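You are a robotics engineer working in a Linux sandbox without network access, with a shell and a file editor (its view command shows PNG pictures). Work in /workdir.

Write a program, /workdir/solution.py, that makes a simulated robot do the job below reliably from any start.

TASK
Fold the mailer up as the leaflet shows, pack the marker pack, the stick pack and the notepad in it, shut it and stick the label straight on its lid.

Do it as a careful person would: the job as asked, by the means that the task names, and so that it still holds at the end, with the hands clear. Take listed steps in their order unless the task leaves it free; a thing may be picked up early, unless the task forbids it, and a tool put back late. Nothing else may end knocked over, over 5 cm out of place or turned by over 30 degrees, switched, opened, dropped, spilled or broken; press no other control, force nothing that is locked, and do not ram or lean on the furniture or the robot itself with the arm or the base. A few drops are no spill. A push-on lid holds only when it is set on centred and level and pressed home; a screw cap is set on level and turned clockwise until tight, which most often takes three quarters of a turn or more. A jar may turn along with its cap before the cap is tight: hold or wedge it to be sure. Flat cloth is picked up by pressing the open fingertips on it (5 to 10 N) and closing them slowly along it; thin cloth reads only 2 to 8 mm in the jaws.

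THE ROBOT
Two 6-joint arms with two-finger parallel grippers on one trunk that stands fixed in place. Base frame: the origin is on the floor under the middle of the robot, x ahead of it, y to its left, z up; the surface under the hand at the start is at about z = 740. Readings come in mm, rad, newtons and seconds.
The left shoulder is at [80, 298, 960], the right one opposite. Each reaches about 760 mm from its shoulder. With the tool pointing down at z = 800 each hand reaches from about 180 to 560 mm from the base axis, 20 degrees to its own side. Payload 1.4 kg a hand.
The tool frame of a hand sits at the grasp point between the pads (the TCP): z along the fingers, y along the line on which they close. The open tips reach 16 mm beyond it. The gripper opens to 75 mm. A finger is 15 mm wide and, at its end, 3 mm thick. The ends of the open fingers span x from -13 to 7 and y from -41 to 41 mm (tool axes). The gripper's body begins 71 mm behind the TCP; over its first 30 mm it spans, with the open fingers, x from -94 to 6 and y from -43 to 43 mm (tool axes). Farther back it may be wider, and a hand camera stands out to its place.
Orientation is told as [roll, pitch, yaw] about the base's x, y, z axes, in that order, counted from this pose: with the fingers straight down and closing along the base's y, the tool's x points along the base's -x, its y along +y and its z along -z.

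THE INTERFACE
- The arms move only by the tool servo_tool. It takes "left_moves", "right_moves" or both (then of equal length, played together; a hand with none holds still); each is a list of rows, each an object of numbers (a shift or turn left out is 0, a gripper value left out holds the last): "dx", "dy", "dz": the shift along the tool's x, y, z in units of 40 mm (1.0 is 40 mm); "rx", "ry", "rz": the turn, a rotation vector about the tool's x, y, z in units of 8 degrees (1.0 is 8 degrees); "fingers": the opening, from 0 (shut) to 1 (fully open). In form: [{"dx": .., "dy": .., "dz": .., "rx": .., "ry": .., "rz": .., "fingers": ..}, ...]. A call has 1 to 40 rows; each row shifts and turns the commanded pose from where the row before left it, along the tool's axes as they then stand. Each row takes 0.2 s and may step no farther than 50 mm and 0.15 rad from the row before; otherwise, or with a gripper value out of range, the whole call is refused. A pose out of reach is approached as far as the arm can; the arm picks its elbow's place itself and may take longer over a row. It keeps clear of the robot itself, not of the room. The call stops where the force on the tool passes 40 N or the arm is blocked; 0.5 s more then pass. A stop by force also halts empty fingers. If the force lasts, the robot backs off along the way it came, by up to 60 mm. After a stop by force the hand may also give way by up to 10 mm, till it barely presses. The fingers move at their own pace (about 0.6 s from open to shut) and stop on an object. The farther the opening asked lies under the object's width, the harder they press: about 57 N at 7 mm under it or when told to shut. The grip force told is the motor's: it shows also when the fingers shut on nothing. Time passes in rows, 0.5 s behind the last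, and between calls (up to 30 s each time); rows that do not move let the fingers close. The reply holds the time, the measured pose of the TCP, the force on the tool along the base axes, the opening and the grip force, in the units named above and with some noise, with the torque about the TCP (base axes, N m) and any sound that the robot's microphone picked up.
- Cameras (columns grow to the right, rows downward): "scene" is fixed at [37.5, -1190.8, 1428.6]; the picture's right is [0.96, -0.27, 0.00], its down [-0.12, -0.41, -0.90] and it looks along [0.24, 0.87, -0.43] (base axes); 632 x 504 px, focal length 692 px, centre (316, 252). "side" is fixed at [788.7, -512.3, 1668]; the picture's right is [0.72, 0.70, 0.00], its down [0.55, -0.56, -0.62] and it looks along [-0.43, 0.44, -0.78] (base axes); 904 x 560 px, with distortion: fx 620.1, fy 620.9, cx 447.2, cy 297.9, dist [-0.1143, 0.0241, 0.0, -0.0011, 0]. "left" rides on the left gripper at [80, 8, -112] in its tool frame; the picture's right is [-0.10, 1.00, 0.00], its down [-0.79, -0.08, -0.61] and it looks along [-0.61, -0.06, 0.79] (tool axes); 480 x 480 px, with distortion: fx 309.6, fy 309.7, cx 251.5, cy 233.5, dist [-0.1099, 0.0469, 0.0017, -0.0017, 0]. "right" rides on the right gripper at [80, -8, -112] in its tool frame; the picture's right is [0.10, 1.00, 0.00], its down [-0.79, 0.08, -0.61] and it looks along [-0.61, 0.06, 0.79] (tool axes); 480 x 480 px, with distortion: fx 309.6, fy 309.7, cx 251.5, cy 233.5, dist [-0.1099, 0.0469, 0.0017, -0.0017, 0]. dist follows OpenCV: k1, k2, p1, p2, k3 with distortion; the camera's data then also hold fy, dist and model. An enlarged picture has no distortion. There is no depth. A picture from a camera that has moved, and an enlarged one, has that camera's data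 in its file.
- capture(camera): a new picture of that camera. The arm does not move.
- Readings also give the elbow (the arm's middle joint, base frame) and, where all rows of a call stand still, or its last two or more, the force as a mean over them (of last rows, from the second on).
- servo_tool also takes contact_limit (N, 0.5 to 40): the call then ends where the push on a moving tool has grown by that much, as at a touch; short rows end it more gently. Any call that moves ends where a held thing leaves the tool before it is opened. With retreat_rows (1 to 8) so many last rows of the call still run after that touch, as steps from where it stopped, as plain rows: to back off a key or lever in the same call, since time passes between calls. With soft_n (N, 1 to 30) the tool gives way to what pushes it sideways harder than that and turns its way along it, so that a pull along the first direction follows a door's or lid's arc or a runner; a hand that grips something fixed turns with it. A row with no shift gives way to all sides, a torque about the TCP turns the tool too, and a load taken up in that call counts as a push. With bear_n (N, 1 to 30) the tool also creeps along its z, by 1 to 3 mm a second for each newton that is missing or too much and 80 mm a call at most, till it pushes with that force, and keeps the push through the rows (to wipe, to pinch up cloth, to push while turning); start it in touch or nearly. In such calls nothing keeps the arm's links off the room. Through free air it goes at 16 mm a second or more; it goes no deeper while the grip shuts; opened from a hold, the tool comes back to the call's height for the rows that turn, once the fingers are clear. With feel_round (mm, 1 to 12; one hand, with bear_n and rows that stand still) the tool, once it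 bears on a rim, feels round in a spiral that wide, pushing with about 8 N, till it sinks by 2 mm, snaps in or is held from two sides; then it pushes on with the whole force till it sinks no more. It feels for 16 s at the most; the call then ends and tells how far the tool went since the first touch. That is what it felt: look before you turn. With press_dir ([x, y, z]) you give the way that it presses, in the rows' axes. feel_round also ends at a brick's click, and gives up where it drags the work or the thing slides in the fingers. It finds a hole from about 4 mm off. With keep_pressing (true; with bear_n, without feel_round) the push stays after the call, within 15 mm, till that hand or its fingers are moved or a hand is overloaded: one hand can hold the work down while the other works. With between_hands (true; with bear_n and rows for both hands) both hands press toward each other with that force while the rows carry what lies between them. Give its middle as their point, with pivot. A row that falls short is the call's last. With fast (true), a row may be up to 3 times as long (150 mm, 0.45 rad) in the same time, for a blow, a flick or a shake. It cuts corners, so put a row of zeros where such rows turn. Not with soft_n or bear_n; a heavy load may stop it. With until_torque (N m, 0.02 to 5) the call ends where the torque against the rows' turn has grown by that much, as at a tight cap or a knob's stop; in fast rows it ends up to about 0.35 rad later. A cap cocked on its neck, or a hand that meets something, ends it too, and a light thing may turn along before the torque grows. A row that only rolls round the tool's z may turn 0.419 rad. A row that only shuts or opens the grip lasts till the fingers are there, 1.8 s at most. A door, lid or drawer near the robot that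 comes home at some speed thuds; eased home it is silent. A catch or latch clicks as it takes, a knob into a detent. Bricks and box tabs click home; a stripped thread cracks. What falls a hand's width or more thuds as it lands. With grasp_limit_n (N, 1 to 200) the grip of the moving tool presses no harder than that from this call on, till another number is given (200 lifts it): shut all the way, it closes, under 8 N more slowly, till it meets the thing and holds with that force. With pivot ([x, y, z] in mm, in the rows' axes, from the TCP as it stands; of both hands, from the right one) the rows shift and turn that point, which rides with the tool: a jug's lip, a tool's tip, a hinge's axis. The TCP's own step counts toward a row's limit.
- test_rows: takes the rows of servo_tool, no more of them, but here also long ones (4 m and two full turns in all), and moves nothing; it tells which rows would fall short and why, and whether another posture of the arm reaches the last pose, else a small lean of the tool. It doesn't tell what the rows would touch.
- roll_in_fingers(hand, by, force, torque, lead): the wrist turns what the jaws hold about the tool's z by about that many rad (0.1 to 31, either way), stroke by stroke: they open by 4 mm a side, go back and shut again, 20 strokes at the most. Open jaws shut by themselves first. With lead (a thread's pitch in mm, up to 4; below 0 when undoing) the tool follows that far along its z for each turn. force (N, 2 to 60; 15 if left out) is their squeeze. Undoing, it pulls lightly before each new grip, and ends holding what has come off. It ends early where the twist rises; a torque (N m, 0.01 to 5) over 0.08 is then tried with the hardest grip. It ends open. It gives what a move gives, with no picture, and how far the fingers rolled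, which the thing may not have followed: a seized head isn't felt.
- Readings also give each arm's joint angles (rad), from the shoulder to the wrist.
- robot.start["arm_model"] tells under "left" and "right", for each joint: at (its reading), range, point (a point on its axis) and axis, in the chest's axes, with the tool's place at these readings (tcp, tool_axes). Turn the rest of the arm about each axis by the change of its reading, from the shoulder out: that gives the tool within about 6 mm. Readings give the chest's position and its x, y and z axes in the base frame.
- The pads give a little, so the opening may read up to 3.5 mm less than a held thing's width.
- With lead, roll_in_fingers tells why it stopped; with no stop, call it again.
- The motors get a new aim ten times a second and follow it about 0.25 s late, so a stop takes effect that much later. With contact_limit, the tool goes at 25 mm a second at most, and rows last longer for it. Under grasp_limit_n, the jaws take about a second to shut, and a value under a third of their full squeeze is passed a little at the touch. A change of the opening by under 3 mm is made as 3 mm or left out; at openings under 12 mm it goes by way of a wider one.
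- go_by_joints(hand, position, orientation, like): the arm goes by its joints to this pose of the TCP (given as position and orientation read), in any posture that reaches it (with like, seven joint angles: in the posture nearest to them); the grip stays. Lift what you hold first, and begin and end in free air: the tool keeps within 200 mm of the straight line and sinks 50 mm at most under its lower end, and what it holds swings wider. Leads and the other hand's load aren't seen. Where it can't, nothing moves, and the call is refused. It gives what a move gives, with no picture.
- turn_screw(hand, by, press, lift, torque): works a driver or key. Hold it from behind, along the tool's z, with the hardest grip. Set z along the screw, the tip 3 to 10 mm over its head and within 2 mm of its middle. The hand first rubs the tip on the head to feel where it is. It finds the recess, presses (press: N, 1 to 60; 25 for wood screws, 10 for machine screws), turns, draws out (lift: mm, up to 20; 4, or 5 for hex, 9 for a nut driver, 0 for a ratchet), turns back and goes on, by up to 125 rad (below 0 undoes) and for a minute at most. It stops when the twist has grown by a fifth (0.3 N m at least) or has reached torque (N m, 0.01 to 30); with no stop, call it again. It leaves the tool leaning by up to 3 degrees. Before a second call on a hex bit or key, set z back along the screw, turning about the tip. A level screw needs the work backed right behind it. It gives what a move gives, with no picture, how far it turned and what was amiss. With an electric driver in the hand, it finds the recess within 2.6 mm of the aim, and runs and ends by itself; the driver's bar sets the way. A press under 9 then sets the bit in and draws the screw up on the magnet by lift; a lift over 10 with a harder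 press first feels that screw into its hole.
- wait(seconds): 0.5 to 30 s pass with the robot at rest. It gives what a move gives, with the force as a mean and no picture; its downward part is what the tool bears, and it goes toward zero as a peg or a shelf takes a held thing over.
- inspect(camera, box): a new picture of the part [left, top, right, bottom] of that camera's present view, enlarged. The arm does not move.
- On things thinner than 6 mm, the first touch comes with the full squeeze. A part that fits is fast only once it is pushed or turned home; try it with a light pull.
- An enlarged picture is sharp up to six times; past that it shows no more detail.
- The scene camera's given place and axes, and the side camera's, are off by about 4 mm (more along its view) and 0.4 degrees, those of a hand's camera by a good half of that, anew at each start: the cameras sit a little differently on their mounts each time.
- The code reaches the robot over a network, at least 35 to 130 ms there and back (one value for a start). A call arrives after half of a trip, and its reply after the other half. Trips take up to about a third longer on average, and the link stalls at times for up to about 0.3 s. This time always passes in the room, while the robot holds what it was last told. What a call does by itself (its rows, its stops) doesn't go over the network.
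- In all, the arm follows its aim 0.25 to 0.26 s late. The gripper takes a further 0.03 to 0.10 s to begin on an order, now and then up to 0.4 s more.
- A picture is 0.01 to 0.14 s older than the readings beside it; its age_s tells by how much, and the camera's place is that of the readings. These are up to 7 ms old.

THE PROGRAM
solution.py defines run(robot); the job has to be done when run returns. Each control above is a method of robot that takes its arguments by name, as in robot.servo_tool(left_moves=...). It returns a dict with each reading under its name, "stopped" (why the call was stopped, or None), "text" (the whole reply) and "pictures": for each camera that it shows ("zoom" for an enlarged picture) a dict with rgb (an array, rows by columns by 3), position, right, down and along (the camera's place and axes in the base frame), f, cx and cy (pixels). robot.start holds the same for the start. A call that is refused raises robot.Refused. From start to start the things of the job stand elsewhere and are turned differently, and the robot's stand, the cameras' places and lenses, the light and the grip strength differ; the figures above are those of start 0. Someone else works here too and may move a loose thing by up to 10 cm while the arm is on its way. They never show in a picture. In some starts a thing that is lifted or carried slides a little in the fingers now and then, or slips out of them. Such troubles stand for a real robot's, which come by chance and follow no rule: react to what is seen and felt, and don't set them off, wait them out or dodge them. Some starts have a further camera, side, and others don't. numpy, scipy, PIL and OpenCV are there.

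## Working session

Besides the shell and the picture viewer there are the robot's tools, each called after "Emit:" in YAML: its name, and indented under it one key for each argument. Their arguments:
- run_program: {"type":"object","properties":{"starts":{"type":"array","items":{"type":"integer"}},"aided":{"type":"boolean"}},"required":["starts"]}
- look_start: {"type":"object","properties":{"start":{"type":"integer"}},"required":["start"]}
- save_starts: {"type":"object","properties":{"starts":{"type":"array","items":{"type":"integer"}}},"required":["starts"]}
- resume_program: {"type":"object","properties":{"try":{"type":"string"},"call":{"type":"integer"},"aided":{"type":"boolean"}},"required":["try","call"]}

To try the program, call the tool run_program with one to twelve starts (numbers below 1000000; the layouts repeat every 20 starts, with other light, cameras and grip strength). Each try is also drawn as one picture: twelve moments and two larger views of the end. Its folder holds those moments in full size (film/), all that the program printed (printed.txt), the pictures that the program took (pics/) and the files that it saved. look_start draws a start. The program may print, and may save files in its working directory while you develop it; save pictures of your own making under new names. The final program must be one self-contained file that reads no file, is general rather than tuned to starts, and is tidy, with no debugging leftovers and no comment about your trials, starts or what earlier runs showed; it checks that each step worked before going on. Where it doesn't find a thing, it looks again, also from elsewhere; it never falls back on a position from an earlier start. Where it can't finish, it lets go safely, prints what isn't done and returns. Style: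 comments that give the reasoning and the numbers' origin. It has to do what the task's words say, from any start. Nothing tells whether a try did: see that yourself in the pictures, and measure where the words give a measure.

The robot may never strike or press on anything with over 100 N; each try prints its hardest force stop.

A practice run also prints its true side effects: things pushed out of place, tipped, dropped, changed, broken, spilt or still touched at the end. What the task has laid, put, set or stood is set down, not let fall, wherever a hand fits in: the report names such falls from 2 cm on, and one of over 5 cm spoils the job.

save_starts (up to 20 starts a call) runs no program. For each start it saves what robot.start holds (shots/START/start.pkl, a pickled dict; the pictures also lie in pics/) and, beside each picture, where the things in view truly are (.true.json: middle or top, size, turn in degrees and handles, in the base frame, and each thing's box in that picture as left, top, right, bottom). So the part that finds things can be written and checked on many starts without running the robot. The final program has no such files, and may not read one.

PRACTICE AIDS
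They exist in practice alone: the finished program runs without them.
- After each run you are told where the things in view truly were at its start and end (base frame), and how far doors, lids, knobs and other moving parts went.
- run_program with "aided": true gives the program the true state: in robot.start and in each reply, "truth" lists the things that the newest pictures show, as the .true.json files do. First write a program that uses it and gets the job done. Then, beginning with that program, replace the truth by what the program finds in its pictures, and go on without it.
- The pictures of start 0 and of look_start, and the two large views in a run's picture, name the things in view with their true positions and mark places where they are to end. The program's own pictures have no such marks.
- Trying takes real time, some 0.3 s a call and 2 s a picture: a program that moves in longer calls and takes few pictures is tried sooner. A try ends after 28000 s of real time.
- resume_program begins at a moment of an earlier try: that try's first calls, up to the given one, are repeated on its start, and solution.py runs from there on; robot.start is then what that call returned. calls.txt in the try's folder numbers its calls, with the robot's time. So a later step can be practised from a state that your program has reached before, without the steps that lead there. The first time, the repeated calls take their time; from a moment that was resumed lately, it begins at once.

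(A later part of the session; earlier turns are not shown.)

```bash
cd /workdir && cat src/j_label.py; sed -n '/== shut/,/== label/p' runs/124_start181/log.txt | cut -c1-200 | head -60
```

```text
# ------------------------------------------------------------------ the label

LID = 66.0                  # height of the shut lid's top
LABEL_PLACE = 20.0          # the label's middle along the mailer's x, as the leaflet shows it
FREE_END = 71.0             # what is left of the label beyond the jaws
TAB = LABEL[1] / 3          # the end that juts out from the feeder bends up over this length


class Sheet:
    """The label in the jaws. Its frame lies in the gripped end, where that leaves the jaws; the
    rest droops."""

    def __init__(self, origin, axes, droop=7.0):
        self.origin, self.axes, self.droop = origin, axes, droop

    def moved(self, changes):
        x, y, yaw, droop = (changes.get(name, 0) for name in (*POSE, 'droop'))
        return Sheet(self.origin + self.axes @ vec(x, y, 0), self.axes @ turn(Z, yaw), self.droop + droop)

    def hulls(self):
        ends = self.axes @ turn(X, -self.droop) @ Y * FREE_END, self.axes @ Y * (FREE_END - LABEL[1])
        return [np.array([self.origin + x * self.axes[:, 0] + y for x in (-30, 30) for y in (0 * Z, end)])
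                for end in ends]

    def grip(self, swing, finger):
        """The shut jaws on this sheet, swung to one side in its plane, with one finger or the other on top."""
        return Aim(self.origin + self.axes @ vec(14 * sin(swing), -7 * abs(sin(swing)), 0),
                   tool_axes(finger * self.axes[:, 2], self.axes @ vec(-sin(swing), cos(swing), 0)), -10)

    def takes(self, aim, to):
        """Where an aim that holds this sheet has to go to bring it to another's place."""
        rot = to.axes @ self.axes.T
        return aim.but(at=to.origin + rot @ (aim.at - self.origin), rot=rot @ aim.rot)


def picking(label, tilt, swing, finger):
    """The lower pad passes the label's end and lifts it on its arc till it lies flat on the pad. The
    label bends only about its short axis, so the pads stay parallel to that. The upper finger has
    to stay above the feeder, which limits how deep the lower one goes."""
    axes, gap = label.axes @ turn(X, -tilt), min(75, 28 / cos(tilt))
    held, deepest = LABEL[1] - FREE_END, min(18, gap * cos(tilt) - 5) / sin(tilt)

    def aim(angle, beyond):
        end = label.at(0, -TAB / 2 - TAB * cos(angle), FEEDER[2] + TAB * sin(angle))
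        return Sheet(end + beyond * axes[:, 1], axes).grip(swing, finger).but(gap=gap, finger=-finger)

    arc = [aim(share * tilt, min(deepest, 18) * (1 - share) + held * share) for share in np.linspace(0, 1, 5)]
    start = arc[0].but(-6 * finger * arc[0].rot[:, 1])
    return [start.but(-45 * start.rot[:, 2]), start, *arc]


def laying(box, tilt=42):
    """Places of the label: over the lid, then on an arc about its far end, which touches and sticks first."""
    def place(angle, rise=0):
        reach = np.interp(angle, (8, tilt), (FREE_END - 3, FREE_END - 1))
        return Sheet(box.at(LABEL_PLACE, LABEL[1] / 2 - reach * cos(angle), LID + rise + reach * sin(angle)),
                     box.axes @ turn(X, -tilt))

    return [place(tilt + 7, 25), *[place(angle) for angle in np.linspace(tilt + 7, 7, 5)]]


class Labeller(Worker):
    side = 'right'

    def lay_aims(self, box, swing, finger):
        over, *_, down = (sheet.grip(swing, finger).but(gap=14) for sheet in laying(box))
        return [over, down, down.but(-35 * box.axes[:, 1] + 8 * Z)]

    def choose(self, box):
        """How to take the label, as (tilt, swing, finger): the first way that leaves room for taking
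        it and for laying it on this mailer, else the one with the most."""
        room, best = self.room, (-np.inf, None)
        for tilt, swing, finger in itertools.product((45, 35, 55, 25, 65, 72, 80), (0, 15, -15, 30, -30), (-1, 1)):
            path = picking(self.eyes.label, tilt, swing, finger)
            gap = room.clearance(self.side, [*path[:2], path[-1], path[-1].but(80 * Z)], [box], floor=best[0])
            if gap > best[0]:
                gap = min(gap, max(room.clearance(self.side, self.lay_aims(box, swing, finger), [box]), -100))
                best = max(best, (gap, (tilt, swing, finger)), key=lambda own: own[0])
            if gap > 4:
                break
        if best[1] is None:
            raise Unfinished('the label is out of reach')
        return best[1]

    def needs(self, place):
        """What gives, for a mailer near this place, the aims that must have room to lay the label."""
        shut = Mailer(*place, dict.fromkeys(PANELS, 90.0))
        _, swing, finger = self.choose(shut)
        return lambda box: self.lay_aims(box, swing, finger)

    def settle(self, aim):
        """Goes to an aim, and on by what the hand reads to be short of it. Gives that lead."""
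        arm, lead = self.rig.arms[self.side], np.zeros(3)
        for _ in range(2):
            self.rig.go(self.side, aim.but(lead), step=8)
            self.rig.wait(0.5)
            lead = lead + np.clip(aim.at - arm.here(aim.finger).at, -6, 6)
        self.rig.go(self.side, aim.but(lead), step=8)
        return lead

    def views_of(self, target, side, places):
        """Pictures from the first two of these (heading, slope) that a hand can take up."""
        views, other = [], self.rig.arms[OTHER[side]].sweep()
        for heading, slope in places:
            aims = [[view_aim(target, -SIGN[side] * heading, slope, far, roll)] for roll in (0, 30, -30)
                    for far in (290, 340, 400)]
            if len(views) < 2:
                (aim,), space = self.room.best(side, aims, [self.box], other, enough=15, touching=0)
                views += [self.eyes.take_from(side, aim)] if space > 10 else []
        return views

    def views_from_above(self, target):
        self.room.travel(OTHER[self.side], self.room.park(OTHER[self.side]))
        return self.views_of(target, self.side, ((0, 75), (-40, 65), (40, 65), (0, 55), (-30, 48), (70, 65)))

    def on_feeder(self, within):
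        """Looks for the label within so many mm of its last place."""
        place = self.eyes.label.at(0, 0, FEEDER[2])
        return self.eyes.find_label(self.views_from_above(place),
                                    np.linalg.norm((MAP - place)[..., :2], axis=-1) < within)

    def pick(self):
        """Takes the label off the feeder. Gives how it is gripped, as (swing, finger)."""
        rig, room, eyes, side = self.rig, self.room, self.eyes, self.side
        way = self.choose(self.box)
        room.travel(side, picking(eyes.label, *way)[0], margin=10)
        rig.wait(1)
        # Seen from here, the label shows where it is for this very posture of the arm.
        label = snug(eyes.label, 'label', [eyes.take(side)], x=2, y=2, yaw=1)
        path = picking(label if np.hypot(label.x - eyes.label.x, label.y - eyes.label.y) < 12 else eyes.label, *way)
        lead = self.settle(path[0])
        path = [aim.but(lead) for aim in path]
        rig.go(side, path[1], step=8)
        rig.go(side, *path[2:], step=3)
        rig.go(side, path[-1].but(gap=14), step=3)
        rig.go(side, path[-1].but(gap=-10), grasp_limit_n=200)
        rig.wait(1)
        rig.go(side, *[path[-1].but(rise * Z, gap=-10) for rise in (15, 85)], step=6, carrying=True)
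        return way[1:]

    def in_hand(self, swing, finger):
        """Gives the label in the jaws, the hand's place for that, and whether the other hand's pictures
        show it. Where they do not, it is taken to lie as it was gripped."""
        self.rig.wait(1)
        here, grip = self.rig.arms[self.side].here().but(gap=-10), Sheet(0 * Z, np.eye(3)).grip(swing, finger)
        gripped = Sheet(here.at - here.rot @ grip.rot.T @ grip.at, here.rot @ grip.rot.T)
        views = self.views_of(gripped.hulls()[0].mean(0), OTHER[self.side],
                              itertools.product((-110, -90, -130, -60, -30), (55, 72, 40)))
        sheet = snug(gripped, 'label', views, x=4, y=4, yaw=5, droop=6)
        corners, shares = sheet.hulls()[0], np.linspace(0.1, 0.9, 9)
        length, width = corners[1:3] - corners[0]
        inside = corners[0] + shares[:, None, None] * length + shares[:, None] * width
        near = np.linalg.norm(sheet.origin - gripped.origin) < 20
        seen = near and bool(views) and evidence(views, 'label', inside).mean() > -0.2
        return sheet if seen else gripped, here, seen

    def fetch(self):
        """Brings the label over the lid. Gives how it is gripped, where it is, and the hand's place for that."""
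        arm, side = self.rig.arms[self.side], self.side
        if not self.on_feeder(160):
            raise Unfinished('the label is out of sight')
        for _ in range(3):
            way, gone = self.pick(), False
            for _ in range(2):
                over = laying(self.box)[0]
                grip = over.grip(*way)
                arm.load = np.array([[*(corner - grip.tcp) @ grip.rot, 12] for corner in over.hulls()[0]])
                self.room.travel(side, grip, step=25, carrying=True)
                self.holding[side] = arm.aim
                self.look()
                sheet, grip, seen = self.in_hand(*way)
                if seen or gone:
                    self.room.travel(OTHER[side], self.room.park(OTHER[side], 0))
                    arm.load = arm.load[:0]
                    return way, sheet, grip
                del self.holding[side]
                gone = not self.on_feeder(25)
                if not gone:
                    break
            arm.load = arm.load[:0]
        raise Unfinished('could not take the label')

    def stick(self):
        rig, room, side, other = self.rig, self.room, self.side, OTHER[self.side]
        arm, (way, sheet, grip) = rig.arms[side], self.fetch()
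        path = [sheet.takes(grip, place) for place in laying(self.box)]
        spots = [[self.box.at(x, y, LID)] for x, y in ((LABEL_PLACE, 10), (0, 25), (-60, 10))]
        (press,), space = self.fingertip(other, spots, path[-1:], -12 * Z)
        lead = self.settle(path[0])
        rig.go(side, *[aim.but(lead) for aim in path[1:]], step=6, carrying=True)
        # The jaws would drag the mailer along by the label's glue, so the other hand presses on it first.
        self.holding[side] = arm.aim
        if space > 0 and room.travel(other, press.but(30 * Z)):
            self.press({other: press}, 12)
        aim = arm.aim.but(gap=0).seen_from(-way[1]).but(gap=14)
        rig.go(side, aim, step=8)
        rig.go(side, *[aim.but(-far * self.box.axes[:, 1] + far / 10 * Z) for far in (8, 16, 30, 45)], step=6)
        del self.holding[side]
        self.let_go(*list(self.holding))
        self.stand_clear()

    def on_lid(self):
        self.look()
        box = self.box
        views = self.views_from_above(box.at(0, 0, LID))
        label = find_block(views, 'label', LABEL, LID, Block(box.x, box.y, box.yaw, (207, 129, LID)).flat_gap(MAP) == 0)
        if not label:
            raise Unfinished('the label is not on the lid')
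        return Block(label.x, label.y, box.yaw + wrap(2 * (label.yaw - box.yaw)) / 2, LABEL, LID)

    def check(self):
        """Looks the finished mailer over."""
        label = self.on_lid()
        off, askew = np.linalg.norm(label.at(0, 0) - self.box.at(LABEL_PLACE, 0)), abs(label.yaw - self.box.yaw)
        print(f'The label is {off:.0f} mm from its place and {askew:.0f} degrees askew.')
        self.look({'lid': 90})
        if self.box.folds['lid'] < 84:
            raise Unfinished('the lid has come open')

    def smooth(self):
        """Presses the label down all along, with the open fingertips."""
        label, side = self.on_lid(), self.side
        across, ahead, _ = label.axes.T
        for y in (32, 0, -32):
            aims = [Aim(label.at(0, y, LID), tool_axes(-across, leaning(ahead, pitch)), 36)
                    for pitch in (12, 24, 36, 48)]
            plans = [[aim, aim.but(-5 * Z, push=-12 * Z), aim.but(50 * Z)] for aim in aims]
            (aim, *_), space = self.room.best(side, plans, [self.box], enough=10)
            if space > 0 and self.room.travel(side, aim.but(20 * Z)):
                self.press({side: aim}, 12)
                self.rig.wait(1)
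                self.let_go(side)
== shut done, call 892, 2421s real, cpu 249, clock 1682
  .#893 travel l(-358,-53,190) e(-4,-6,0) F(2,2,2) o0    > 
  .#894 travel r(318,-307,223) e(-1,-1,3) F(-1,-3,-2) o75    > 
  .#897 travel r(336,-329,219) e(2,0,3) F(1,2,2) o75    > 
  .#900 travel r(331,-354,110) e(2,1,-1) F(1,1,2) o75    > 
  .#903 settle r(332,-355,110) e(2,2,0) F(4,1,-1) o75    > 
  .#905 settle r(330,-356,112) e(3,3,1) F(2,1,0) o75    > 
  .#907 settle r(329,-357,110) e(1,3,0) F(1,1,1) o75    > 
  .#908 pick r(320,-349,68) e(3,1,1) F(0,0,3) o75    > 
  .#909 pick r(318,-321,94) e(-2,0,4) F(-2,-1,0) o75    > 
  .#910 pick r(319,-323,92) e(-2,-2,2) F(2,2,0) o14    > 
  .#911 pick r(320,-322,92) e(-1,-2,1) F(2,2,0) o0    > 
  .#913 pick r(320,-321,178) e(0,0,2) F(0,1,-2) o0    > 
  .#915 travel r(26,-5,144) e(2,0,-1) F(0,0,2) o0    > 
  .#916 travel l(-108,39,170) e(-3,-5,-1) F(-3,-3,-1) o0    > 
 #920 look3 [443,5,-72] e(-1,-1)-0.4 sh0.88 wing+=94-4
  .#922 travel l(-41,43,246) e(-5,-3,-1) F(-4,-4,-3) o0    > 
  .#925 travel l(-63,67,227) e(-2,1,-1) F(3,5,1) o0    > 
  .#928 travel l(-358,-46,189) e(-3,1,-1) F(0,4,0) o0    > 
  .#929 settle r(15,8,138) e(1,2,2) F(2,-4,0) o0    > 
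  .#931 settle r(15,3,133) e(1,0,0) F(0,0,1) o0    > 
  .#933 settle r(14,7,138) e(0,2,2) F(1,-2,-1) o0    > 
  .#934 stick r(16,-14,68) e(2,2,2) F(0,1,2) o0    > 
  .#935 travel l(-6,18,95) e(-6,-7,-1) F(2,2,0) o0    > 
  .#936 press l(-5,19,68) e(-5,-6,5) F(-7,-7,4) o0    > 
  .#937 press l(-4,20,67) e(-4,-5,1) F(1,1,10) o0    > 
  .#938 press l(-5,20,66) e(-5,-5,1) F(2,3,15) o0    > 
  .#939 stick r(18,-14,69) e(4,3,3) F(-2,0,-2) o14    > 
  .#940 stick r(17,-61,71) e(3,0,1) F(0,3,-3) o14    > lid=91
  .#941 let_go l(-4,23,95) e(-4,-2,-2) F(3,3,-1) o0    > 
  .#942 travel l(-355,-51,191) e(0,-4,1) F(0,3,0) o0    > 
  .#943 travel r(275,-249,191) e(1,-3,1) F(-2,-2,-1) o14    > 
== label done, call 943, 2562s real, cpu 267, clock 1805
```

```bash
cd /workdir && sed -n '/== walls/,/== marker/p' runs/124_start182/log.txt | cut -c1-220; echo; sed -n '/== walls/,/#632/p' runs/124_start169/log.txt | cut -c1-220
```

```text
== walls done, call 522, 1399s real, cpu 163, clock 1054
  .#523 travel r(358,-97,192) e(0,-3,2) F(1,0,2) o36    > 
  .#524 travel l(-353,155,80) e(-4,3,2) F(-1,1,1) o75    > 
 #526 marker pack seen (548,378,174) err (-1,5,-2) z10 t0
  .#527 travel l(-356,151,43) e(-3,-2,0) F(1,-2,1) o75    > 
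  .#534 touch left 3.6
  .#535 carry l(-356,152,10) e(-4,-1,0) F(0,1,-3) o75    > 
  .#536 carry l(-357,151,11) e(-4,-2,2) F(1,1,-1) o39    > 
  .#538 carry l(-357,151,44) e(-5,-2,-1) F(1,1,-3) o39    > 
  .#540 travel l(-2,30,108) e(-2,-2,0) F(-3,-3,0) o39    > at=(389,25,-92,0) wing-=0
  .#541 bring l(-1,30,34) e(-1,-2,1) F(-1,0,2) o39    > at=(388,25,-92,0)
  .#550 touch left 15.3
  .#551 carry l(1,31,12) e(1,-1,1) F(0,1,3) o47    > 
  .#552 carry l(-29,6,83) e(-2,-2,0) F(4,2,0) o47    > 
  .#553 travel l(-99,-59,172) e(-2,-1,1) F(1,0,-2) o47    > 
  .#556 travel r(97,-54,173) e(-2,1,1) F(2,-3,-2) o36    > 
 #560 look4 [388,25,-92] e(-2,2)-0.1 sh0.89 inner-=86+4
  .#561 travel r(360,-89,191) e(0,-2,1) F(0,-3,-1) o36    > 
  .#562 travel l(-2,-40,200) e(-2,0,0) F(-3,-4,-2) o47    > 
 #564 marker pack in tray true (58,19,53) turn -13 tilt 35 seen (65,28) 0
== marker done, call 564, 1464s real, cpu 168, clock 1121

== walls done, call 597, 1465s real, cpu 173, clock 1126
  .#598 travel l(-312,148,79) e(-2,1,1) F(1,-5,0) o75    > 
 #600 marker pack seen (603,296,132) err (-4,-1,0) z10 t0
  .#601 travel l(-312,146,41) e(1,-3,-2) F(-1,8,-2) o75    > 
  .#607 touch left 5.6
  .#608 carry l(-310,147,12) e(3,-2,0) F(0,-2,-1) o75    > 
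  .#609 carry l(-310,146,14) e(2,-3,2) F(1,-4,0) o40    > 
  .#611 carry l(-311,147,46) e(2,-2,-1) F(0,1,-3) o40    > 
  .#613 travel l(2,31,107) e(2,-1,-1) F(-1,-4,0) o40    > 
  .#614 bring l(-1,28,32) e(-1,-4,-2) F(0,1,2) o39    > 
  .#618 touch left 23.4
  .#619 carry l(3,31,21) e(3,-1,0) F(-1,-1,2) o47    > 
  .#620 carry l(-45,8,82) e(1,-3,-2) F(1,4,0) o47    > 
  .#621 travel l(-91,-69,171) e(0,-1,0) F(-1,0,-2) o47    > 
  .#624 travel r(103,-46,172) e(-1,-1,0) F(-2,4,1) o36    > 
 #628 look4 [416,7,-97] e(2,1)+0.2 sh0.88 inner-=86+4
  .#629 travel r(347,-88,189) e(-1,-2,-1) F(0,-3,-1) o36    > 
  #630 travel l(30,66,198) e(30,69,-6) F(-2,-3,5) o47  IK98  > at=(417,6,-97,7)
 #632 marker pack in tray true (9,36,16) turn 0 tilt 7 seen None
```

```bash
cd /workdir && cat src/d_find.py
```

```text
# ------------------------------------------------------------ finding things

# How far things may be off. Joints, foot and cameras are as the robot's description gives them and
# as pictures of the blank bear out; PLAY is what changes from one posture to the next.
ARM_SPREAD = np.r_[np.radians([0.5, 0.7, 0.5, 3, 2, 2.5]), 2.5, 2.5, 2, np.radians([0.6, 0.5, 0.4])]
PLAY = np.radians([0.12, 0.12, 0.1, 0.25, 0.25, 0.25])
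HAND_CAMERA_SPREAD = np.r_[2, 2, 2.5, np.radians([0.15, 0.15, 0.15])]
FIXED_CAMERA_SPREAD = np.r_[3, 3, 5, np.radians([0.3, 0.3, 0.3])]
FIXED_PLAY = FIXED_CAMERA_SPREAD / 6
SURE = 0.62     # a right fit meets 3/4 of the mailer's outline and more, a wrong one less than half


TABLE_COLOUR = vec(0.76, 1, 0.8)
PACKS = {'marker pack': (140, 40, 20), 'stick pack': (90, 42, 21), 'notepad': (76, 50, 18)}
LABEL, FEEDER = (60, 85, 0), (120, 118, 75)
FEEDER_BEHIND = 40.5        # the feeder's middle from the label's, along the label's y


def evidence(views, kind, points):
    """The mean vote of the views that show each of these points."""
    votes = np.array([view.votes(kind, points) for view in views])
    return votes.sum(0) / np.maximum(abs(votes).sum(0), 1)


def snug(thing, kind, views, **steps):
    """Moves a thing, at first by these steps, till it covers the most of its colour in the views. The top
    of a block counts twice, as its sides lie in shade."""
    steps = steps or dict(x=6, y=6, yaw=4)
    moved = lambda change: thing.moved(dict(zip(steps, change)))

    def worth(change):
        hulls = moved(change).hulls()
        parts = [hulls, [hulls[0][1::2]]] if isinstance(thing, Block) else [hulls]
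        return sum(view.overlap(kind, part) for part in parts for view in views)

    return moved(climb(worth, np.zeros(len(steps)), list(steps.values()), 4))


def find_block(views, kind, size, lift=0.0, within=True):
    """The block of this size and colour on the map, or None."""
    scores = ndimage.grey_closing(evidence(views, kind, MAP + (lift + size[2] / 2) * Z), 4)     # over print and stripes
    agreement, cell, yaw = search(np.where(within, scores, np.minimum(scores, 0)), CELL, [Block(0, 0, 0, size).outline],
                                  22, range(0, 180, 6))
    return snug(Block(*MAP[cell][:2], yaw, size, lift), kind, views) if agreement > 0.45 else None


def stamp(outlines, yaw, cell, half):
    """Convex outlines, turned and filled on a square grid that has its middle at their origin."""
    image = np.zeros((2 * half + 1, 2 * half + 1), np.uint8)
    for outline in outlines:
        corners = np.array(outline) @ turn(Z, yaw)[:2, :2].T / cell + half
        cv2.fillConvexPoly(image, np.int32(16 * corners[:, ::-1]), 1, shift=4)
    return image


def search(scores, cell, outlines, ring, yaws):
    """Where and how turned a shape best covers the high scores, with low ones in a ring around it:
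    (agreement from -1 to 1, cell, yaw)."""
    half, best = int((np.linalg.norm(np.vstack(outlines), axis=1).max() + ring) / cell) + 1, (-np.inf,)
    for yaw in yaws:
        inside = stamp(outlines, yaw, cell, half)
        around = (ndimage.distance_transform_edt(1 - inside) * cell <= ring) & (inside == 0)
        pattern = np.float32(inside / inside.sum() - around / around.sum()) / 2
        agreement = cv2.filter2D(scores, -1, pattern, borderType=cv2.BORDER_CONSTANT)
        if agreement.max() > best[0]:
            best = agreement.max(), np.unravel_index(agreement.argmax(), scores.shape), yaw
    return best


def find_in_tray(box, view, name, lift):
    """The pack that lies in the tray with its foot at this height, or None. The card tints the light in
    there, so a pack is told by how much bluer it is than the card: the black one by 0.1, the others by 0.24."""
    size, cell = PACKS[name], 2.5
    grid = np.stack(np.meshgrid(np.arange(-95, 96, cell), np.arange(-62, 63, cell), lift + size[2], indexing='ij'),
                    -1)[:, :, 0]
    (red, green, blue, light), free = view.colours(box.at(0, 0) + grid @ box.axes.T)
    blue = (blue - green) / (red + green + blue + 30)
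    blue -= np.percentile(blue, 25)
    pack = {'marker pack': blue > 0.05, 'stick pack': blue > 0.16,
            'notepad': (blue > 0.16) & (light > 0.75) & (red > 1.5 * green)}[name]
    scores = ndimage.grey_closing(free * (np.float32(2) * pack - 1), 6)
    agreement, at, yaw = search(scores, cell, [Block(0, 0, 0, size).outline], 12, range(-90, 90, 5))
    return Block(*box.at(*grid[at])[:2], box.yaw + yaw, size, lift) if agreement > 0.35 else None


def cover(box, views):
    """The area in square mm on which the mailer agrees with the views, less that on which it doesn't."""
    hulls, middle = box.hulls(), box.at(0, 0)
    return sum(view.overlap('card', hulls) * (2 * np.linalg.norm(middle - view.pose()[0]) / view.lens[0]) ** 2
               for view in views)


def scan(box, name, views, edges):
    """Tries one crease at all angles; one that carries other panels stops at square. A strip of 6 mm that is
    covered counts as much as an edge that is met, and edges are met by chance half of the time. What was
    expected decides a tie."""
    carries = any(parent == name for parent, *_ in PANELS.values())
    angles = np.arange(-35, 92 if carries else 140, 5 if not edges else 1 if carries else 2.5)
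    boxes = [box.but({name: angle}) for angle in angles]
    worth = np.array([cover(own, views) / 6 for own in boxes]) - abs(angles - box.folds[name]) / 3
    for i in np.flatnonzero(edges & (worth > worth.max() - 200)):
        solid = Solid(boxes[i])
        worth[i] += 5 * sum(((abs(view.match(solid, 2, True)[3]) < 2) - 0.6).sum() for view in views)
    return boxes[worth.argmax()]


def locate(boxes, loose, views):
    """The mailer as the views show it, from the best of these guesses: first by the area that it covers,
    then by its edges. Gives it with the share of its outline that the views bear out."""
    def slid(box):
        moved = lambda change: box.moved(dict(zip(POSE, change)))
        return moved(climb(lambda change: cover(moved(change), views), np.zeros(3), (8, 8, 3), 1))

    def scanned(box):
        box = slid(box)
        for name in wide:
            box = scan(box, name, views, False)
        return slid(box)

    def fitted(box, reaches, inner):
        spreads = dict(x=10, y=10, yaw=4) | {name: 1.5 for name, angle in box.folds.items()
                                             if angle % 90} | dict.fromkeys(loose, 1.5 if inner else 10)
        return fit(box, spreads, views, [(view.play, PLAY if view.camera.arm else FIXED_PLAY) for view in views],
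                   reaches, inner)

    wide = [name for name in loose if not name.startswith('top')]       # the top strip is too narrow to scan
    for view in views:
        view.play[:] = 0
    box = fitted(max(map(scanned, boxes), key=lambda box: cover(box, views) + 600 * (box.folds == boxes[0].folds)),
                 (12, 8, 5, 4), False)
    for name in wide:
        box = scan(box, name, views, True)
    box = fitted(box, (3, 3, 3), True)
    hits = np.concatenate([abs(view.match(Solid(box), 3)[3]) < 2 for view in views])
    return box, hits.sum() / (len(hits) + 10)


def guesses(box, views):
    """The best few of many places within 130 mm of a mailer's last one."""
    moves = itertools.product(range(-120, 121, 40), range(-120, 121, 40), range(-60, 61, 15))
    return sorted((box.moved(dict(zip(POSE, move))) for move in moves), key=lambda own: -cover(own, views))[:4]


class Eyes:
    def __init__(self, rig, room):
        self.rig, self.room = rig, room
        self.cameras = {name: Camera(picture, rig.arms.get(name))
                        for name, picture in rig.robot.start['pictures'].items()}
        self.fixed = []         # the fixed cameras that could be calibrated

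    def view(self, name, picture, q=None):
        """Of its own arm a hand's camera shows only the jaws and what they carry."""
        spheres = []
        for side, arm in self.rig.arms.items():
            jaws = np.vstack([arm.load, gripper_spheres(round(arm.gap))])
            spheres.append(placed(jaws, *arm.true.pose(q)) if side == name
                           else arm.true.spheres(arm.q, arm.gap, arm.load))
        return View(self.cameras[name], picture, q, np.vstack(spheres))

    def take(self, name, target=None, radius=0):
        """A new picture; that of a fixed camera is enlarged to show so many mm around a target."""
        camera, robot = self.cameras[name], self.rig.robot
        if camera.arm:
            picture = robot.capture(camera=name)['pictures'][name]
            position, axes = camera_pose(picture)
            rot = axes @ camera.seat[1].T
            return self.view(name, picture,
                             camera.arm.chain.solve(position - rot @ camera.seat[0], rot, camera.arm.q)[0])
        if target is not None:
            size = vec(*camera.first['rgb'].shape[1::-1])
            half = radius * camera.first['f'] / np.linalg.norm(target - camera.seat[0]) * size / size[0]
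            middle = self.view(name, camera.first).project(target)
            box = np.r_[np.maximum(middle - half, 0), np.minimum(middle + half, size)].astype(int)
            if (box[2:] - box[:2]).min() > 40:
                return self.view(name, robot.inspect(camera=name, box=box.tolist())['pictures']['zoom'])
        return self.view(name, robot.capture(camera=name)['pictures'][name])

    def take_from(self, side, aim):
        self.room.travel(side, aim.but(gap=self.rig.arms[side].aim.gap), margin=25)
        self.rig.wait(1)        # an arm still moves when its call returns, and a picture is older than its readings
        return self.take(side)

    def aloft(self, side, x, y, heading, slope):
        """The aim from which a hand sees a place on its side of the table from as far as it can."""
        sign = 1 if side == 'left' else -1
        aims = [[view_aim(vec(x, sign * y, TABLE), sign * heading, slope - flatter, distance)]
                for flatter in (0, 6, 12) for distance in range(540, 280, -20)]
        return self.room.best(side, aims, [self.room.box], enough=25, touching=0)[0][0]

    def find_blank(self):
        """Looks over the table with all cameras, in the middle and then farther to the sides."""
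        views = []
        for y, heading in ((60, -25), (330, 0)):
            for side in OTHER:
                self.room.travel(side, self.aloft(side, 430, y, heading, 52))
            views += [self.take(name) for name in self.cameras]
            agreement, cell, yaw = search(evidence(views, 'card', MAP), CELL, BLANK, 40, range(0, 360, 4))
            if agreement > 0.5:
                return Mailer(*MAP[cell][:2], wrap(yaw))
        raise Unfinished('the mailer is not in sight')

    def lock(self, view, reaches):
        """Moves a view onto the blank's outline and tells if that worked. From low down, much of the
        outline is the card's dark cut edge, so half of it has to do."""
        box, camera = self.room.box, view.camera
        view.play[:] = 0
        fit(box, {}, [view], [(view.play, 10 * PLAY) if camera.arm else (camera.error, 3 * FIXED_CAMERA_SPREAD)],
            reaches)
        hits = abs(view.match(Solid(box), 4)[3]) < 2
        return hits.sum() > max(60, 0.5 * len(hits))

    def calibration_aims(self, side, count):
        """Aims that show most of the blank, in postures that lie far apart."""
        arm, box, chance, found = self.rig.arms[side], self.room.box, np.random.default_rng(0), []
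        outline = np.array([box.at(*corner) for corner in np.vstack(BLANK)])
        for _ in range(500):
            aim = view_aim(box.at(*chance.uniform((-80, 0), (80, 130))),
                           *chance.uniform((-130, 35, 290, -35), (130, 88, 430, 35)))
            if len(found) < 60 and aim.at[0] < 480 and self.room.clearance(side, [aim], [box], touching=0) > 50:
                q = arm.joints_for(aim)[0]
                view = self.view(side, self.cameras[side].first, q)
                if view.free(view.project(outline[None])).mean() > 0.6:
                    found.append((q, aim))
        chosen = found[:1]
        while len(chosen) < min(count, len(found)):
            chosen.append(max(found, key=lambda own: min(np.linalg.norm(own[0] - q) for q, _ in chosen)))
        return [aim for _, aim in sorted(chosen, key=lambda own: own[0][5])]

    def calibrate(self):
        """The flat blank is a known shape on a known plane: pictures of it from many postures tell
        how far the arms and the cameras are off. Tells whether the pictures agree."""
        room, views = self.room, []
        for side in OTHER:
            room.travel(side, room.park(side))
        views += [self.take(name, room.box.at(0, 80), 380) for name in self.cameras if name not in OTHER]
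        for side in OTHER:
            views += [self.take_from(side, aim) for aim in self.calibration_aims(side, 11)]
            room.travel(side, room.park(side))
        return self.adjust(views)

    def balance(self, views):
        """Takes each camera's colour cast from the table around the blank."""
        for camera in self.cameras.values():
            samples = [np.zeros((4, 0))]
            for view in views:
                if view.camera is camera:
                    rgb, free = view.colours(MAP[60:140:2, 60:260:2])
                    samples.append(rgb[:, free & looks_like('table', rgb)])
                    del view.layers
            red, green, blue, _ = np.hstack(samples)
            if len(red) > 200:
                camera.gains *= TABLE_COLOUR / np.median([red / green, green / green, blue / green], axis=1)

    def adjust(self, views):
        arms, room = self.rig.arms.values(), self.room
        self.balance(views)
        hulls = room.box.hulls()
        for arm in arms:        # most of an arm's error lies in its wrist
            def overlap(offsets):
                arm.error[3:6] = offsets
                return sum(view.overlap('card', hulls) for view in views if view.camera.arm is arm)
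            arm.error[3:6] = climb(overlap, arm.error[3:6].copy(), np.radians([4, 4, 4]), 2)
        for reaches in ((30, 20, 12, 12, 8, 5, 4), (12, 8, 5, 4)):
            locked = [view for view in views if self.lock(view, reaches)]
            moving = [view for view in locked if view.camera.arm]
            errors = [(arm.error, ARM_SPREAD) for arm in arms] + [(view.play, PLAY) for view in moving]
            errors += [(own.error, HAND_CAMERA_SPREAD if own.arm else FIXED_CAMERA_SPREAD)
                       for own in self.cameras.values()]
            room.box = fit(room.box, dict(x=30, y=30, yaw=5), locked, errors, (12, 8, 5, 3, 3))
            for arm in arms:
                arm.correct()
        self.fixed = [name for name, own in self.cameras.items()
                      for view in locked if view.camera is own and not own.arm]
        return len(moving) > 0.7 * len(views) and np.mean([(view.play / PLAY) ** 2 for view in moving]) < 2

    def raster(self, swing=0):
        """Steep views of the whole table: at a slant its top and the packs' turn white with glare."""
        views = []
        for side in OTHER:
            for x, y, heading, slope in ((320, 500, 25, 66), (560, 520, 15, 54), (560, 260, 0, 56), (320, 240, -10, 68),
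                                         (600, 40, -25, 50)):
                views.append(self.take_from(side, self.aloft(side, x, y, heading + swing, slope)))
            self.room.travel(side, self.room.park(side))
        return views

    def find_label(self, views, within=True):
        """The label and, on the side where the picture is dark, the feeder that it juts out from."""
        label = find_block(views, 'label', LABEL, FEEDER[2], within)
        if label:
            ways = [label, label.moved({'yaw': 180})]
            feeders = [Block(*own.at(0, FEEDER_BEHIND)[:2], own.yaw, FEEDER) for own in ways]
            best = np.argmax([sum(view.overlap('feeder', feeder.hulls()) for view in views) for feeder in feeders])
            self.label = ways[best]
            self.room.things['feeder'] = Block(*self.label.at(0, 28.5)[:2], self.label.yaw, (120, 142, 77))
        return label

    def map_table(self, views):
        """The table's near edge shows as a row of the map in which, in one view or another, no cell
        is green. Clutter is whatever no view shows as table and is too big to be a line or a stain."""
        room = self.room
        votes = np.array([np.maximum(view.votes('table', MAP), view.votes('card', MAP)) for view in views])
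        for thing in room.things.values():
            votes[:, thing.flat_gap(MAP) < thing.size[2] + 8] = 0
        middle = (abs(MAP[0, :, 1]) < 450)
        bare = (votes.min(0) < 0)[:,
                                  middle].sum(1) / np.maximum((evidence(views, 'card', MAP) < 0)[:, middle].sum(1), 1)
        room.edge = max([x for x, share in zip(MAP[:, 0, 0], bare) if share > 0.7 and x < room.box.x],
                        default=150) + CELL
        clutter = (votes.max(0) < 1) & (votes.min(0) < 0) & (MAP[..., 0] > room.edge + 100)
        room.clutter = CELL * ndimage.distance_transform_edt(~ndimage.binary_opening(clutter, np.ones((8, 8))))
        green = (votes.max(0) > 0) | np.any([thing.flat_gap(MAP) < 30 for thing in room.things.values()], 0)
        green = ndimage.binary_closing(green, np.ones((5, 5))) & (MAP[..., 0] > room.edge)
        room.green = CELL * ndimage.distance_transform_edt(green)

    def on_table(self):
        return (MAP[..., 0] > self.room.edge) & (self.room.things['feeder'].flat_gap(MAP) > 5)

    def survey(self):
        room = self.room
        for _ in range(3):
            room.box = self.find_blank()
            if self.calibrate():
                break
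        else:
            raise Unfinished('the pictures of the blank do not agree')
        views = []
        for _ in range(2):
            views += self.raster(40 * bool(views))
            if self.find_label(views):
                self.map_table(views)
                room.things |= {name: found for name, size in PACKS.items()
                                if (found := find_block(views, name, size, within=self.on_table()))}
                if len(room.things) > len(PACKS):
                    return self.map_table(views)
        raise Unfinished('not in sight: ' + ', '.join(name for name in ('feeder', *PACKS) if name not in room.things))

    def find_pack(self, name, side, from_here=False):
        found = self.seek_pack(name, side, from_here)
        if not found:
            raise Unfinished(f'the {name} is out of sight')
        return found

    def seek_pack(self, name, side, from_here=False):
        """Looks on the table for a pack: from where the hand is, then from above its last place, then everywhere."""
        room, sign = self.room, 1 if side == 'left' else -1
        thing, tray = room.things[name], Block(room.box.x, room.box.y, room.box.yaw, (207, 129, 66))
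        table = (room.green > 0) & (tray.flat_gap(MAP) > (5 if min(room.tabs.values()) else -1))

        def here():
            self.rig.wait(1)
            return [self.take(side)]

        def above():
            slope = np.interp(thing.x, (400, 700), (72, 52))
            return [self.take_from(side, self.aloft(side, thing.x, sign * thing.y, 0, slope))]

        for look, far in [(here, 120)] * from_here + [(above, 220), (self.raster, 2000)]:
            # The white leaflet beyond the table's green would pass for the marker pack in glare.
            views = [view.confine(room.green > 0) for view in look()]
            found = find_block(views, name, PACKS[name],
                               within=table & (np.linalg.norm(MAP - thing.at(0, 0), axis=-1) < far))
            if found:
                room.things[name] = found
                return found
        return None

    def in_tray(self, name, lift):
        """The pack as it lies in the tray at this height, or None."""
        box = self.room.box
        aims = [[view_aim(box.at(0, 0, 20), box.yaw + 90, slope, far)] for slope in (80, 74, 68) for far in (330, 300)]
        self.room.travel('right', self.room.park('right'))
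        view = self.take_from('left', self.room.best('left', aims, [box], enough=15, touching=0)[0][0])
        return find_in_tray(box, view, name, lift)

    def telling_aim(self, side, box, loose, known):
        """The aim from which a hand's camera adds the most to what is known of the loose values (a
        normal matrix), and what will then be known."""
        arm, hulls, sign = self.rig.arms[side], dict(zip(PANELS, box.hulls())), 1 if side == 'left' else -1
        target = np.vstack([hulls[name] for name in ['base', *loose] if name in hulls]).mean(0)
        solid, nudged = Solid(box), [Solid(box.moved({name: 0.01 * spread})) for name, spread in loose.items()]
        other, best = self.rig.arms[OTHER[side]].sweep(), (np.inf, None, known)
        for heading, slope in itertools.product((-95, -60, -25, 15), (30, 48, 70)):
            aim = view_aim(target, sign * heading, slope, 350)
            if self.room.clearance(side, [aim], [box], other, 0) > 20:
                view = self.view(side, self.cameras[side].first, arm.joints_for(aim)[0])
                index, local, way, clear = solid.edges(view.pose()[0])
                points = solid.place(index, local)
                rates = np.array([((own.place(index, local) - points) * way).sum(1) / 0.01 for own in nudged])
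                weights = view.free(view.project(points[None]))[0] * np.where(clear, 0.05, 0.015)
                normal = known + rates * weights @ rates.T
                best = min(best, (np.trace(np.linalg.inv(normal)), aim, normal), key=lambda own: own[0])
        return best[1:]

    def views_of_box(self, loose):
        box, views = self.room.box, []
        spreads = dict(x=15, y=15, yaw=6) | dict.fromkeys(loose, 20)
        known = np.eye(len(spreads))
        for side in OTHER:
            if side not in self.room.holding:
                aim, known = self.telling_aim(side, box, spreads, known)
                if aim:
                    views.append(self.take_from(side, aim))
        return views + [self.take(name, box.at(0, 60, 30), 330) for name in self.fixed]

    def track(self, expected):
        """Measures the mailer's place and these folds. Where the pictures do not bear that out, all is
        in doubt: someone may have moved it, or a fold may have sprung. Where more pictures give
        no better fit, the light is to blame, and less will do."""
        room, loose = self.room, list(expected)
        boxes = [room.box.but(expected)] + [room.box] * (len(loose) > 1)
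        for enough in np.linspace(SURE, 0.5, 4):
            room.box = boxes[0]
            views = self.views_of_box(loose)
            box, share = locate(boxes, loose, views)
            if share < SURE:
                box, share = max((box, share), locate(guesses(box, views), loose, views), key=lambda own: own[1])
            moved, room.box = np.hypot(box.x - room.box.x, box.y - room.box.y), box
            if share >= enough and moved < 60:
                return
            boxes = [box]
            if share < SURE:
                loose = [name for name, angle in box.folds.items() if angle % 90 or name in loose]
        raise Unfinished('the mailer is not where or how it should be')
```

```bash
cd /workdir && cat src/c_room.py; sed -n '/^class Arm/,$p' src/a_geo.py | head -5; grep -n "class \|def " src/a_geo.py src/b_motion.py | cut -c1-130; sed -n '628,632p' runs/124_start169/calls.txt | cut -c1-300
```

```text
# ------------------------------------------------------- finding room to move

CHEST = (130, 370, 870, 930)      # the arms' plate, which the robot keeps 30 mm off: front, half width, bottom, top
SHOULDER = 232                    # how far it keeps the middle of a gripper's body from the foot of that arm
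CELL = 5.0                        # mm a cell of the map of the table
MAP = np.stack(np.meshgrid(np.arange(0, 1000, CELL), np.arange(-800, 800, CELL), TABLE, indexing='ij'), -1)[:, :, 0]


def tool_axes(closing, pointing):
    z = unit(pointing)
    y = unit(closing - z * (closing @ z))
    return np.column_stack([np.cross(y, z), y, z])


def leaning(toward, degrees):
    """A direction that points down and leans by so many degrees toward a level one."""
    return sin(degrees) * toward - cos(degrees) * Z


def on_map(values, points):
    cells = np.rint((points[..., :2] - MAP[0, 0, :2]) / CELL).astype(int)
    return values[np.clip(cells[..., 0], 0, len(values) - 1), np.clip(cells[..., 1], 0, values.shape[1] - 1)]


class Room:
    """What stands on the table, and ways for an arm between it."""

    def __init__(self, rig):
        self.rig = rig
        self.box = None
        self.things = {}        # name -> Block
        self.clutter = np.full(MAP.shape[:2], 1000.0)     # how far each cell is from anything else
        self.holding = {}       # side -> the aim at which that hand holds the mailer
        self.tabs = {-1: 0, 1: 0}       # how many have clicked home on each side

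    @contextlib.contextmanager
    def without(self, *names):
        """For planning: these things do not count as in the way."""
        things, self.things = self.things, {name: thing for name, thing in self.things.items() if name not in names}
        try:
            yield
        finally:
            self.things = things

    def gap(self, spheres, boxes):
        """The least distance of an arm from the table, the things and the mailer in each of these
        states. Clutter counts as 300 mm high."""
        gaps, low = [(spheres[:, 2] - spheres[:, 3]).min() - TABLE], spheres[spheres[:, 2] < TABLE + 330]
        if len(low):
            gaps += [min(panel_gaps(low, box).values()) for box in boxes if box]
            gaps += [thing.gap(low) for thing in self.things.values()]
            gaps.append((on_map(self.clutter, low) - low[:, 3]).min() + 10)
        return min(gaps)

    def gaps(self, side, aims, boxes, other, touching):
        """The arm's least gap at each of these aims, the last mm of the fingers aside; -inf out of reach."""
        for aim, bulk in zip(aims, self.rig.arms[side].bulks(aims)):
            if bulk is None:
                yield -np.inf
                continue
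            spheres, (x, y, z, r) = bulk[0], np.vstack(bulk).T
            beyond = np.maximum(0, [x - CHEST[0], abs(y) - CHEST[1], CHEST[2] - z, z - CHEST[3]])
            chest = np.linalg.norm(beyond, axis=0) - r
            body = aim.tcp + aim.rot @ vec(-44, 0, -100)
            shoulder = np.linalg.norm(body - (*self.rig.arms[side].true.points[0, :2], min(body[2], 900)))
            if touching:
                spheres = spheres[(spheres[:, :3] - aim.at) @ aim.rot[:, 2] < -touching]
            yield min(3 * (chest.min() - 30), shoulder - SHOULDER,
                      self.gap(spheres, [aim.box] if aim.box and touching else boxes),
                      np.inf if other is None else arms_gap(bulk, other))

    def clearance(self, side, aims, boxes=(), other=None, touching=45, floor=-np.inf):
        """The least of those gaps. The count ends early once it is under the floor."""
        least = np.inf
        for gap in self.gaps(side, aims, boxes, other, touching):
            least = min(least, gap)
            if least <= floor:
                break
        return least

    def best(self, side, plans, boxes=(), other=None, enough=np.inf, **options):
        """Of several lists of aims for one job, the first with enough room or else the one with the most."""
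        best = plans[0], -np.inf
        for plan in plans:
            room = self.clearance(side, plan, boxes, other, floor=best[1], **options)
            if room > best[1]:
                best = plan, room
            if room >= enough:
                break
        return best

    def park(self, side, gap=None):
        """A place out to the hand's own side, above all that stands on the table."""
        return Aim((290, 330 if side == 'left' else -330, TABLE + 190), DOWN, self.rig.arms[side].aim.gap if gap is None
                   else gap)

    def make_way(self, side, aims, margin):
        """Parks the other hand, unless it holds the mailer, if it is near these aims."""
        other = OTHER[side]
        if (other not in self.holding and np.linalg.norm(self.rig.arms[other].aim.at - self.park(other).at) > 10
                and arms_gap(self.rig.arms[side].sweep(aims), self.rig.arms[other].sweep()) < margin):
            self.travel(other, self.park(other), apart=0)

    def way(self, side, goal, margin):
        """Aims through free air to a goal: straight, over the top or by way of the hand's own side,
        whichever comes first with that margin; else the best of these and some chance detours."""
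        arm, chance = self.rig.arms[side], np.random.default_rng(0)
        start, park = arm.aim.but(push=0 * Z), self.park(side, goal.gap)
        up = lambda aim, height: aim.but(max(0, TABLE + height - aim.at[2]) * Z)
        front = lambda aim: aim.but(-60 * X + 30 * Z)
        near = lambda aim: aim.but(chance.normal(0, 45, 3) - chance.uniform(0, 90) * aim.rot[:, 2])
        ways = [[], [up(start, 90), up(goal, 90)], [up(start, 150), up(goal, 150)], [front(start), front(goal)],
                [park], [up(start, 130), park, up(goal, 130)], [front(start), park, front(goal)],
                [up(start, 270), up(goal, 270)], [park, up(goal, 270)], [up(start, 270), park]]
        ways += [[near(start), *[near(park)] * (i % 2), near(goal)] for i in range(40)]
        halfway = (arm.wanted + arm.joints_for(goal, arm.wanted)[0]) / 2
        ways += [[arm.aim_at(chance.normal(halfway, np.radians([8, 12, 12, 20, 15, 25])), goal.gap)] for _ in range(50)]
        others, best = self.rig.arms[OTHER[side]].sweep(), (np.inf, None)
        ends = [(aim.at, gap - 2) for aim in (start, goal)
                for gap in self.gaps(side, [aim], [self.box], others, 0) if gap > -np.inf]
        for way in ways:
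            if best[1] is None or arm.reaches(way):
                path, lack = [aim for a, b in zip([start] + way, way + [goal]) for aim in arm.between(a, b)], 0
                for aim, gap in zip(path, self.gaps(side, path, [self.box], others, 0)):
                    # Where an end is tight, the margin is due only as the hand gets away from there.
                    due = min([margin] + [own + max(0, np.linalg.norm(aim.at - at) - 30) / 4 for at, own in ends])
                    lack += np.clip(due - gap, 0, 100) ** 2
                    if lack >= best[0]:
                        break
                else:
                    best = lack, path
                if lack == 0:
                    break
        return best[1]

    def travel(self, side, goal, margin=14, apart=20, **options):
        """Takes a hand to a goal; if it is held up, once more with a wider margin. The other hand
        makes way if it is not this far apart."""
        arm = self.rig.arms[side]
        arm.correct()
        for more in (0, 20):
            if apart:
                self.make_way(side, arm.between(arm.aim, goal), apart + 2 * more)
            if arm.unsure or np.linalg.norm(arm.here(arm.aim.finger).at - arm.aim.at) > 13:
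                self.rig.pin(side)
            if self.rig.move({side: self.way(side, goal, margin + more)}, **options):
                return True
        return False
src/a_geo.py:27:class Unfinished(Exception):
src/a_geo.py:31:def vec(*values):
src/a_geo.py:35:def unit(v):
src/a_geo.py:39:def cos(degrees):
src/a_geo.py:43:def sin(degrees):
src/a_geo.py:47:def turn(axis, degrees=None):
src/a_geo.py:53:def turn_vector(rotation):
src/a_geo.py:57:def wrap(degrees):
src/a_geo.py:61:def climb(worth, start, steps, halvings):
src/a_geo.py:79:def _both_halves(half):
src/a_geo.py:83:def _panels():
src/a_geo.py:114:def named(part, side):
src/a_geo.py:118:class Mailer:
src/a_geo.py:123:    def __init__(self, x, y, yaw, folds=None):
src/a_geo.py:127:    def but(self, folds):
src/a_geo.py:130:    def without(self, *panels):
src/a_geo.py:136:    def axes(self):
src/a_geo.py:139:    def at(self, x, y, z=0.0):
src/a_geo.py:143:    def local(self, points):
src/a_geo.py:146:    def frames(self):
src/a_geo.py:155:    def moved(self, changes):
src/a_geo.py:160:    def hulls(self):
src/a_geo.py:163:    def slabs(self):
src/a_geo.py:167:class Block:
src/a_geo.py:171:    def __init__(self, x, y, yaw, size, lift=0.0):
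src/a_geo.py:176:    def moved(self, changes):
src/a_geo.py:180:    def outline(self):
src/a_geo.py:184:    def rim(self):
src/a_geo.py:188:    def hulls(self):
src/a_geo.py:191:    def flat_gap(self, points):
src/a_geo.py:195:    def gap(self, spheres):
src/a_geo.py:209:def _beads(a, b, radius_a, radius_b):
src/a_geo.py:216:def placed(spheres, position, rot):
src/a_geo.py:221:def gripper_spheres(gap):
src/a_geo.py:231:class Chain:
src/a_geo.py:234:    def __init__(self, start, side):
src/a_geo.py:248:    def off_by(self, error):
src/a_geo.py:257:    def links(self, q):
src/a_geo.py:266:    def pose(self, q):
src/a_geo.py:269:    def solve(self, position, rotation, q):
src/a_geo.py:281:    def give(self, q, point, force):
src/a_geo.py:286:    def handy(self, q):
src/a_geo.py:293:    def spheres(self, q, gap, load):
src/a_geo.py:308:def sphere_gap(a, b):
src/a_geo.py:312:def arms_gap(a, b):
src/a_geo.py:318:def outline_distance(points, outline):
src/a_geo.py:329:def panel_gaps(spheres, mailer):
src/b_motion.py:1:class Aim:
src/b_motion.py:7:    def __init__(self, at, rot, gap=0.0, finger=0, push=(0, 0, 0), lever=(0, 0, 0), box=None):
src/b_motion.py:11:    def but(self, by=(0, 0, 0), **changes):
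src/b_motion.py:17:    def tcp(self):
src/b_motion.py:20:    def seen_from(self, finger):
src/b_motion.py:23:    def toward(self, goal, share):
src/b_motion.py:31:class Arm:
src/b_motion.py:34:    def __init__(self, start, side):
src/b_motion.py:41:    def read(self, reply):
src/b_motion.py:47:    def rest(self, gap=None):
src/b_motion.py:52:    def fall_short(self):
src/b_motion.py:59:    def correct(self):
src/b_motion.py:64:    def aim_at(self, q, gap):
src/b_motion.py:68:    def here(self, finger=0):
src/b_motion.py:71:    def joints_for(self, aim, near=None):
src/b_motion.py:81:    def bulks(self, aims):
src/b_motion.py:91:    def bulk(self, q, gap, *asked):
src/b_motion.py:95:    def sweep(self, aims=()):
src/b_motion.py:100:    def reaches(self, aims):
src/b_motion.py:103:    def between(self, start, goal):
src/b_motion.py:115:    def rows_to(self, goal, step, degrees):
src/b_motion.py:123:    def command(self, aim):
src/b_motion.py:132:def _rows_needed(a, b, step, degrees):
src/b_motion.py:137:class Rig:
src/b_motion.py:140:    def __init__(self, robot):
src/b_motion.py:145:    def take(self, reply):
src/b_motion.py:152:    def move(self, paths, step=40, degrees=7.5, carrying=False, **options):
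src/b_motion.py:195:    def after_stop(self, moved):
src/b_motion.py:203:    def pin(self, side):
src/b_motion.py:216:    def _rows(start, end, count, gap):
src/b_motion.py:225:    def go(self, side, *aims, **options):
src/b_motion.py:228:    def wait(self, seconds):
src/b_motion.py:232:    def touch(self, side, aim, depth=14, force=6):
628 1175.8 s inspect
629 1179.3 s servo_tool
630 1193.8 s servo_tool
631 1195.3 s wait
632 1195.4 s capture
```

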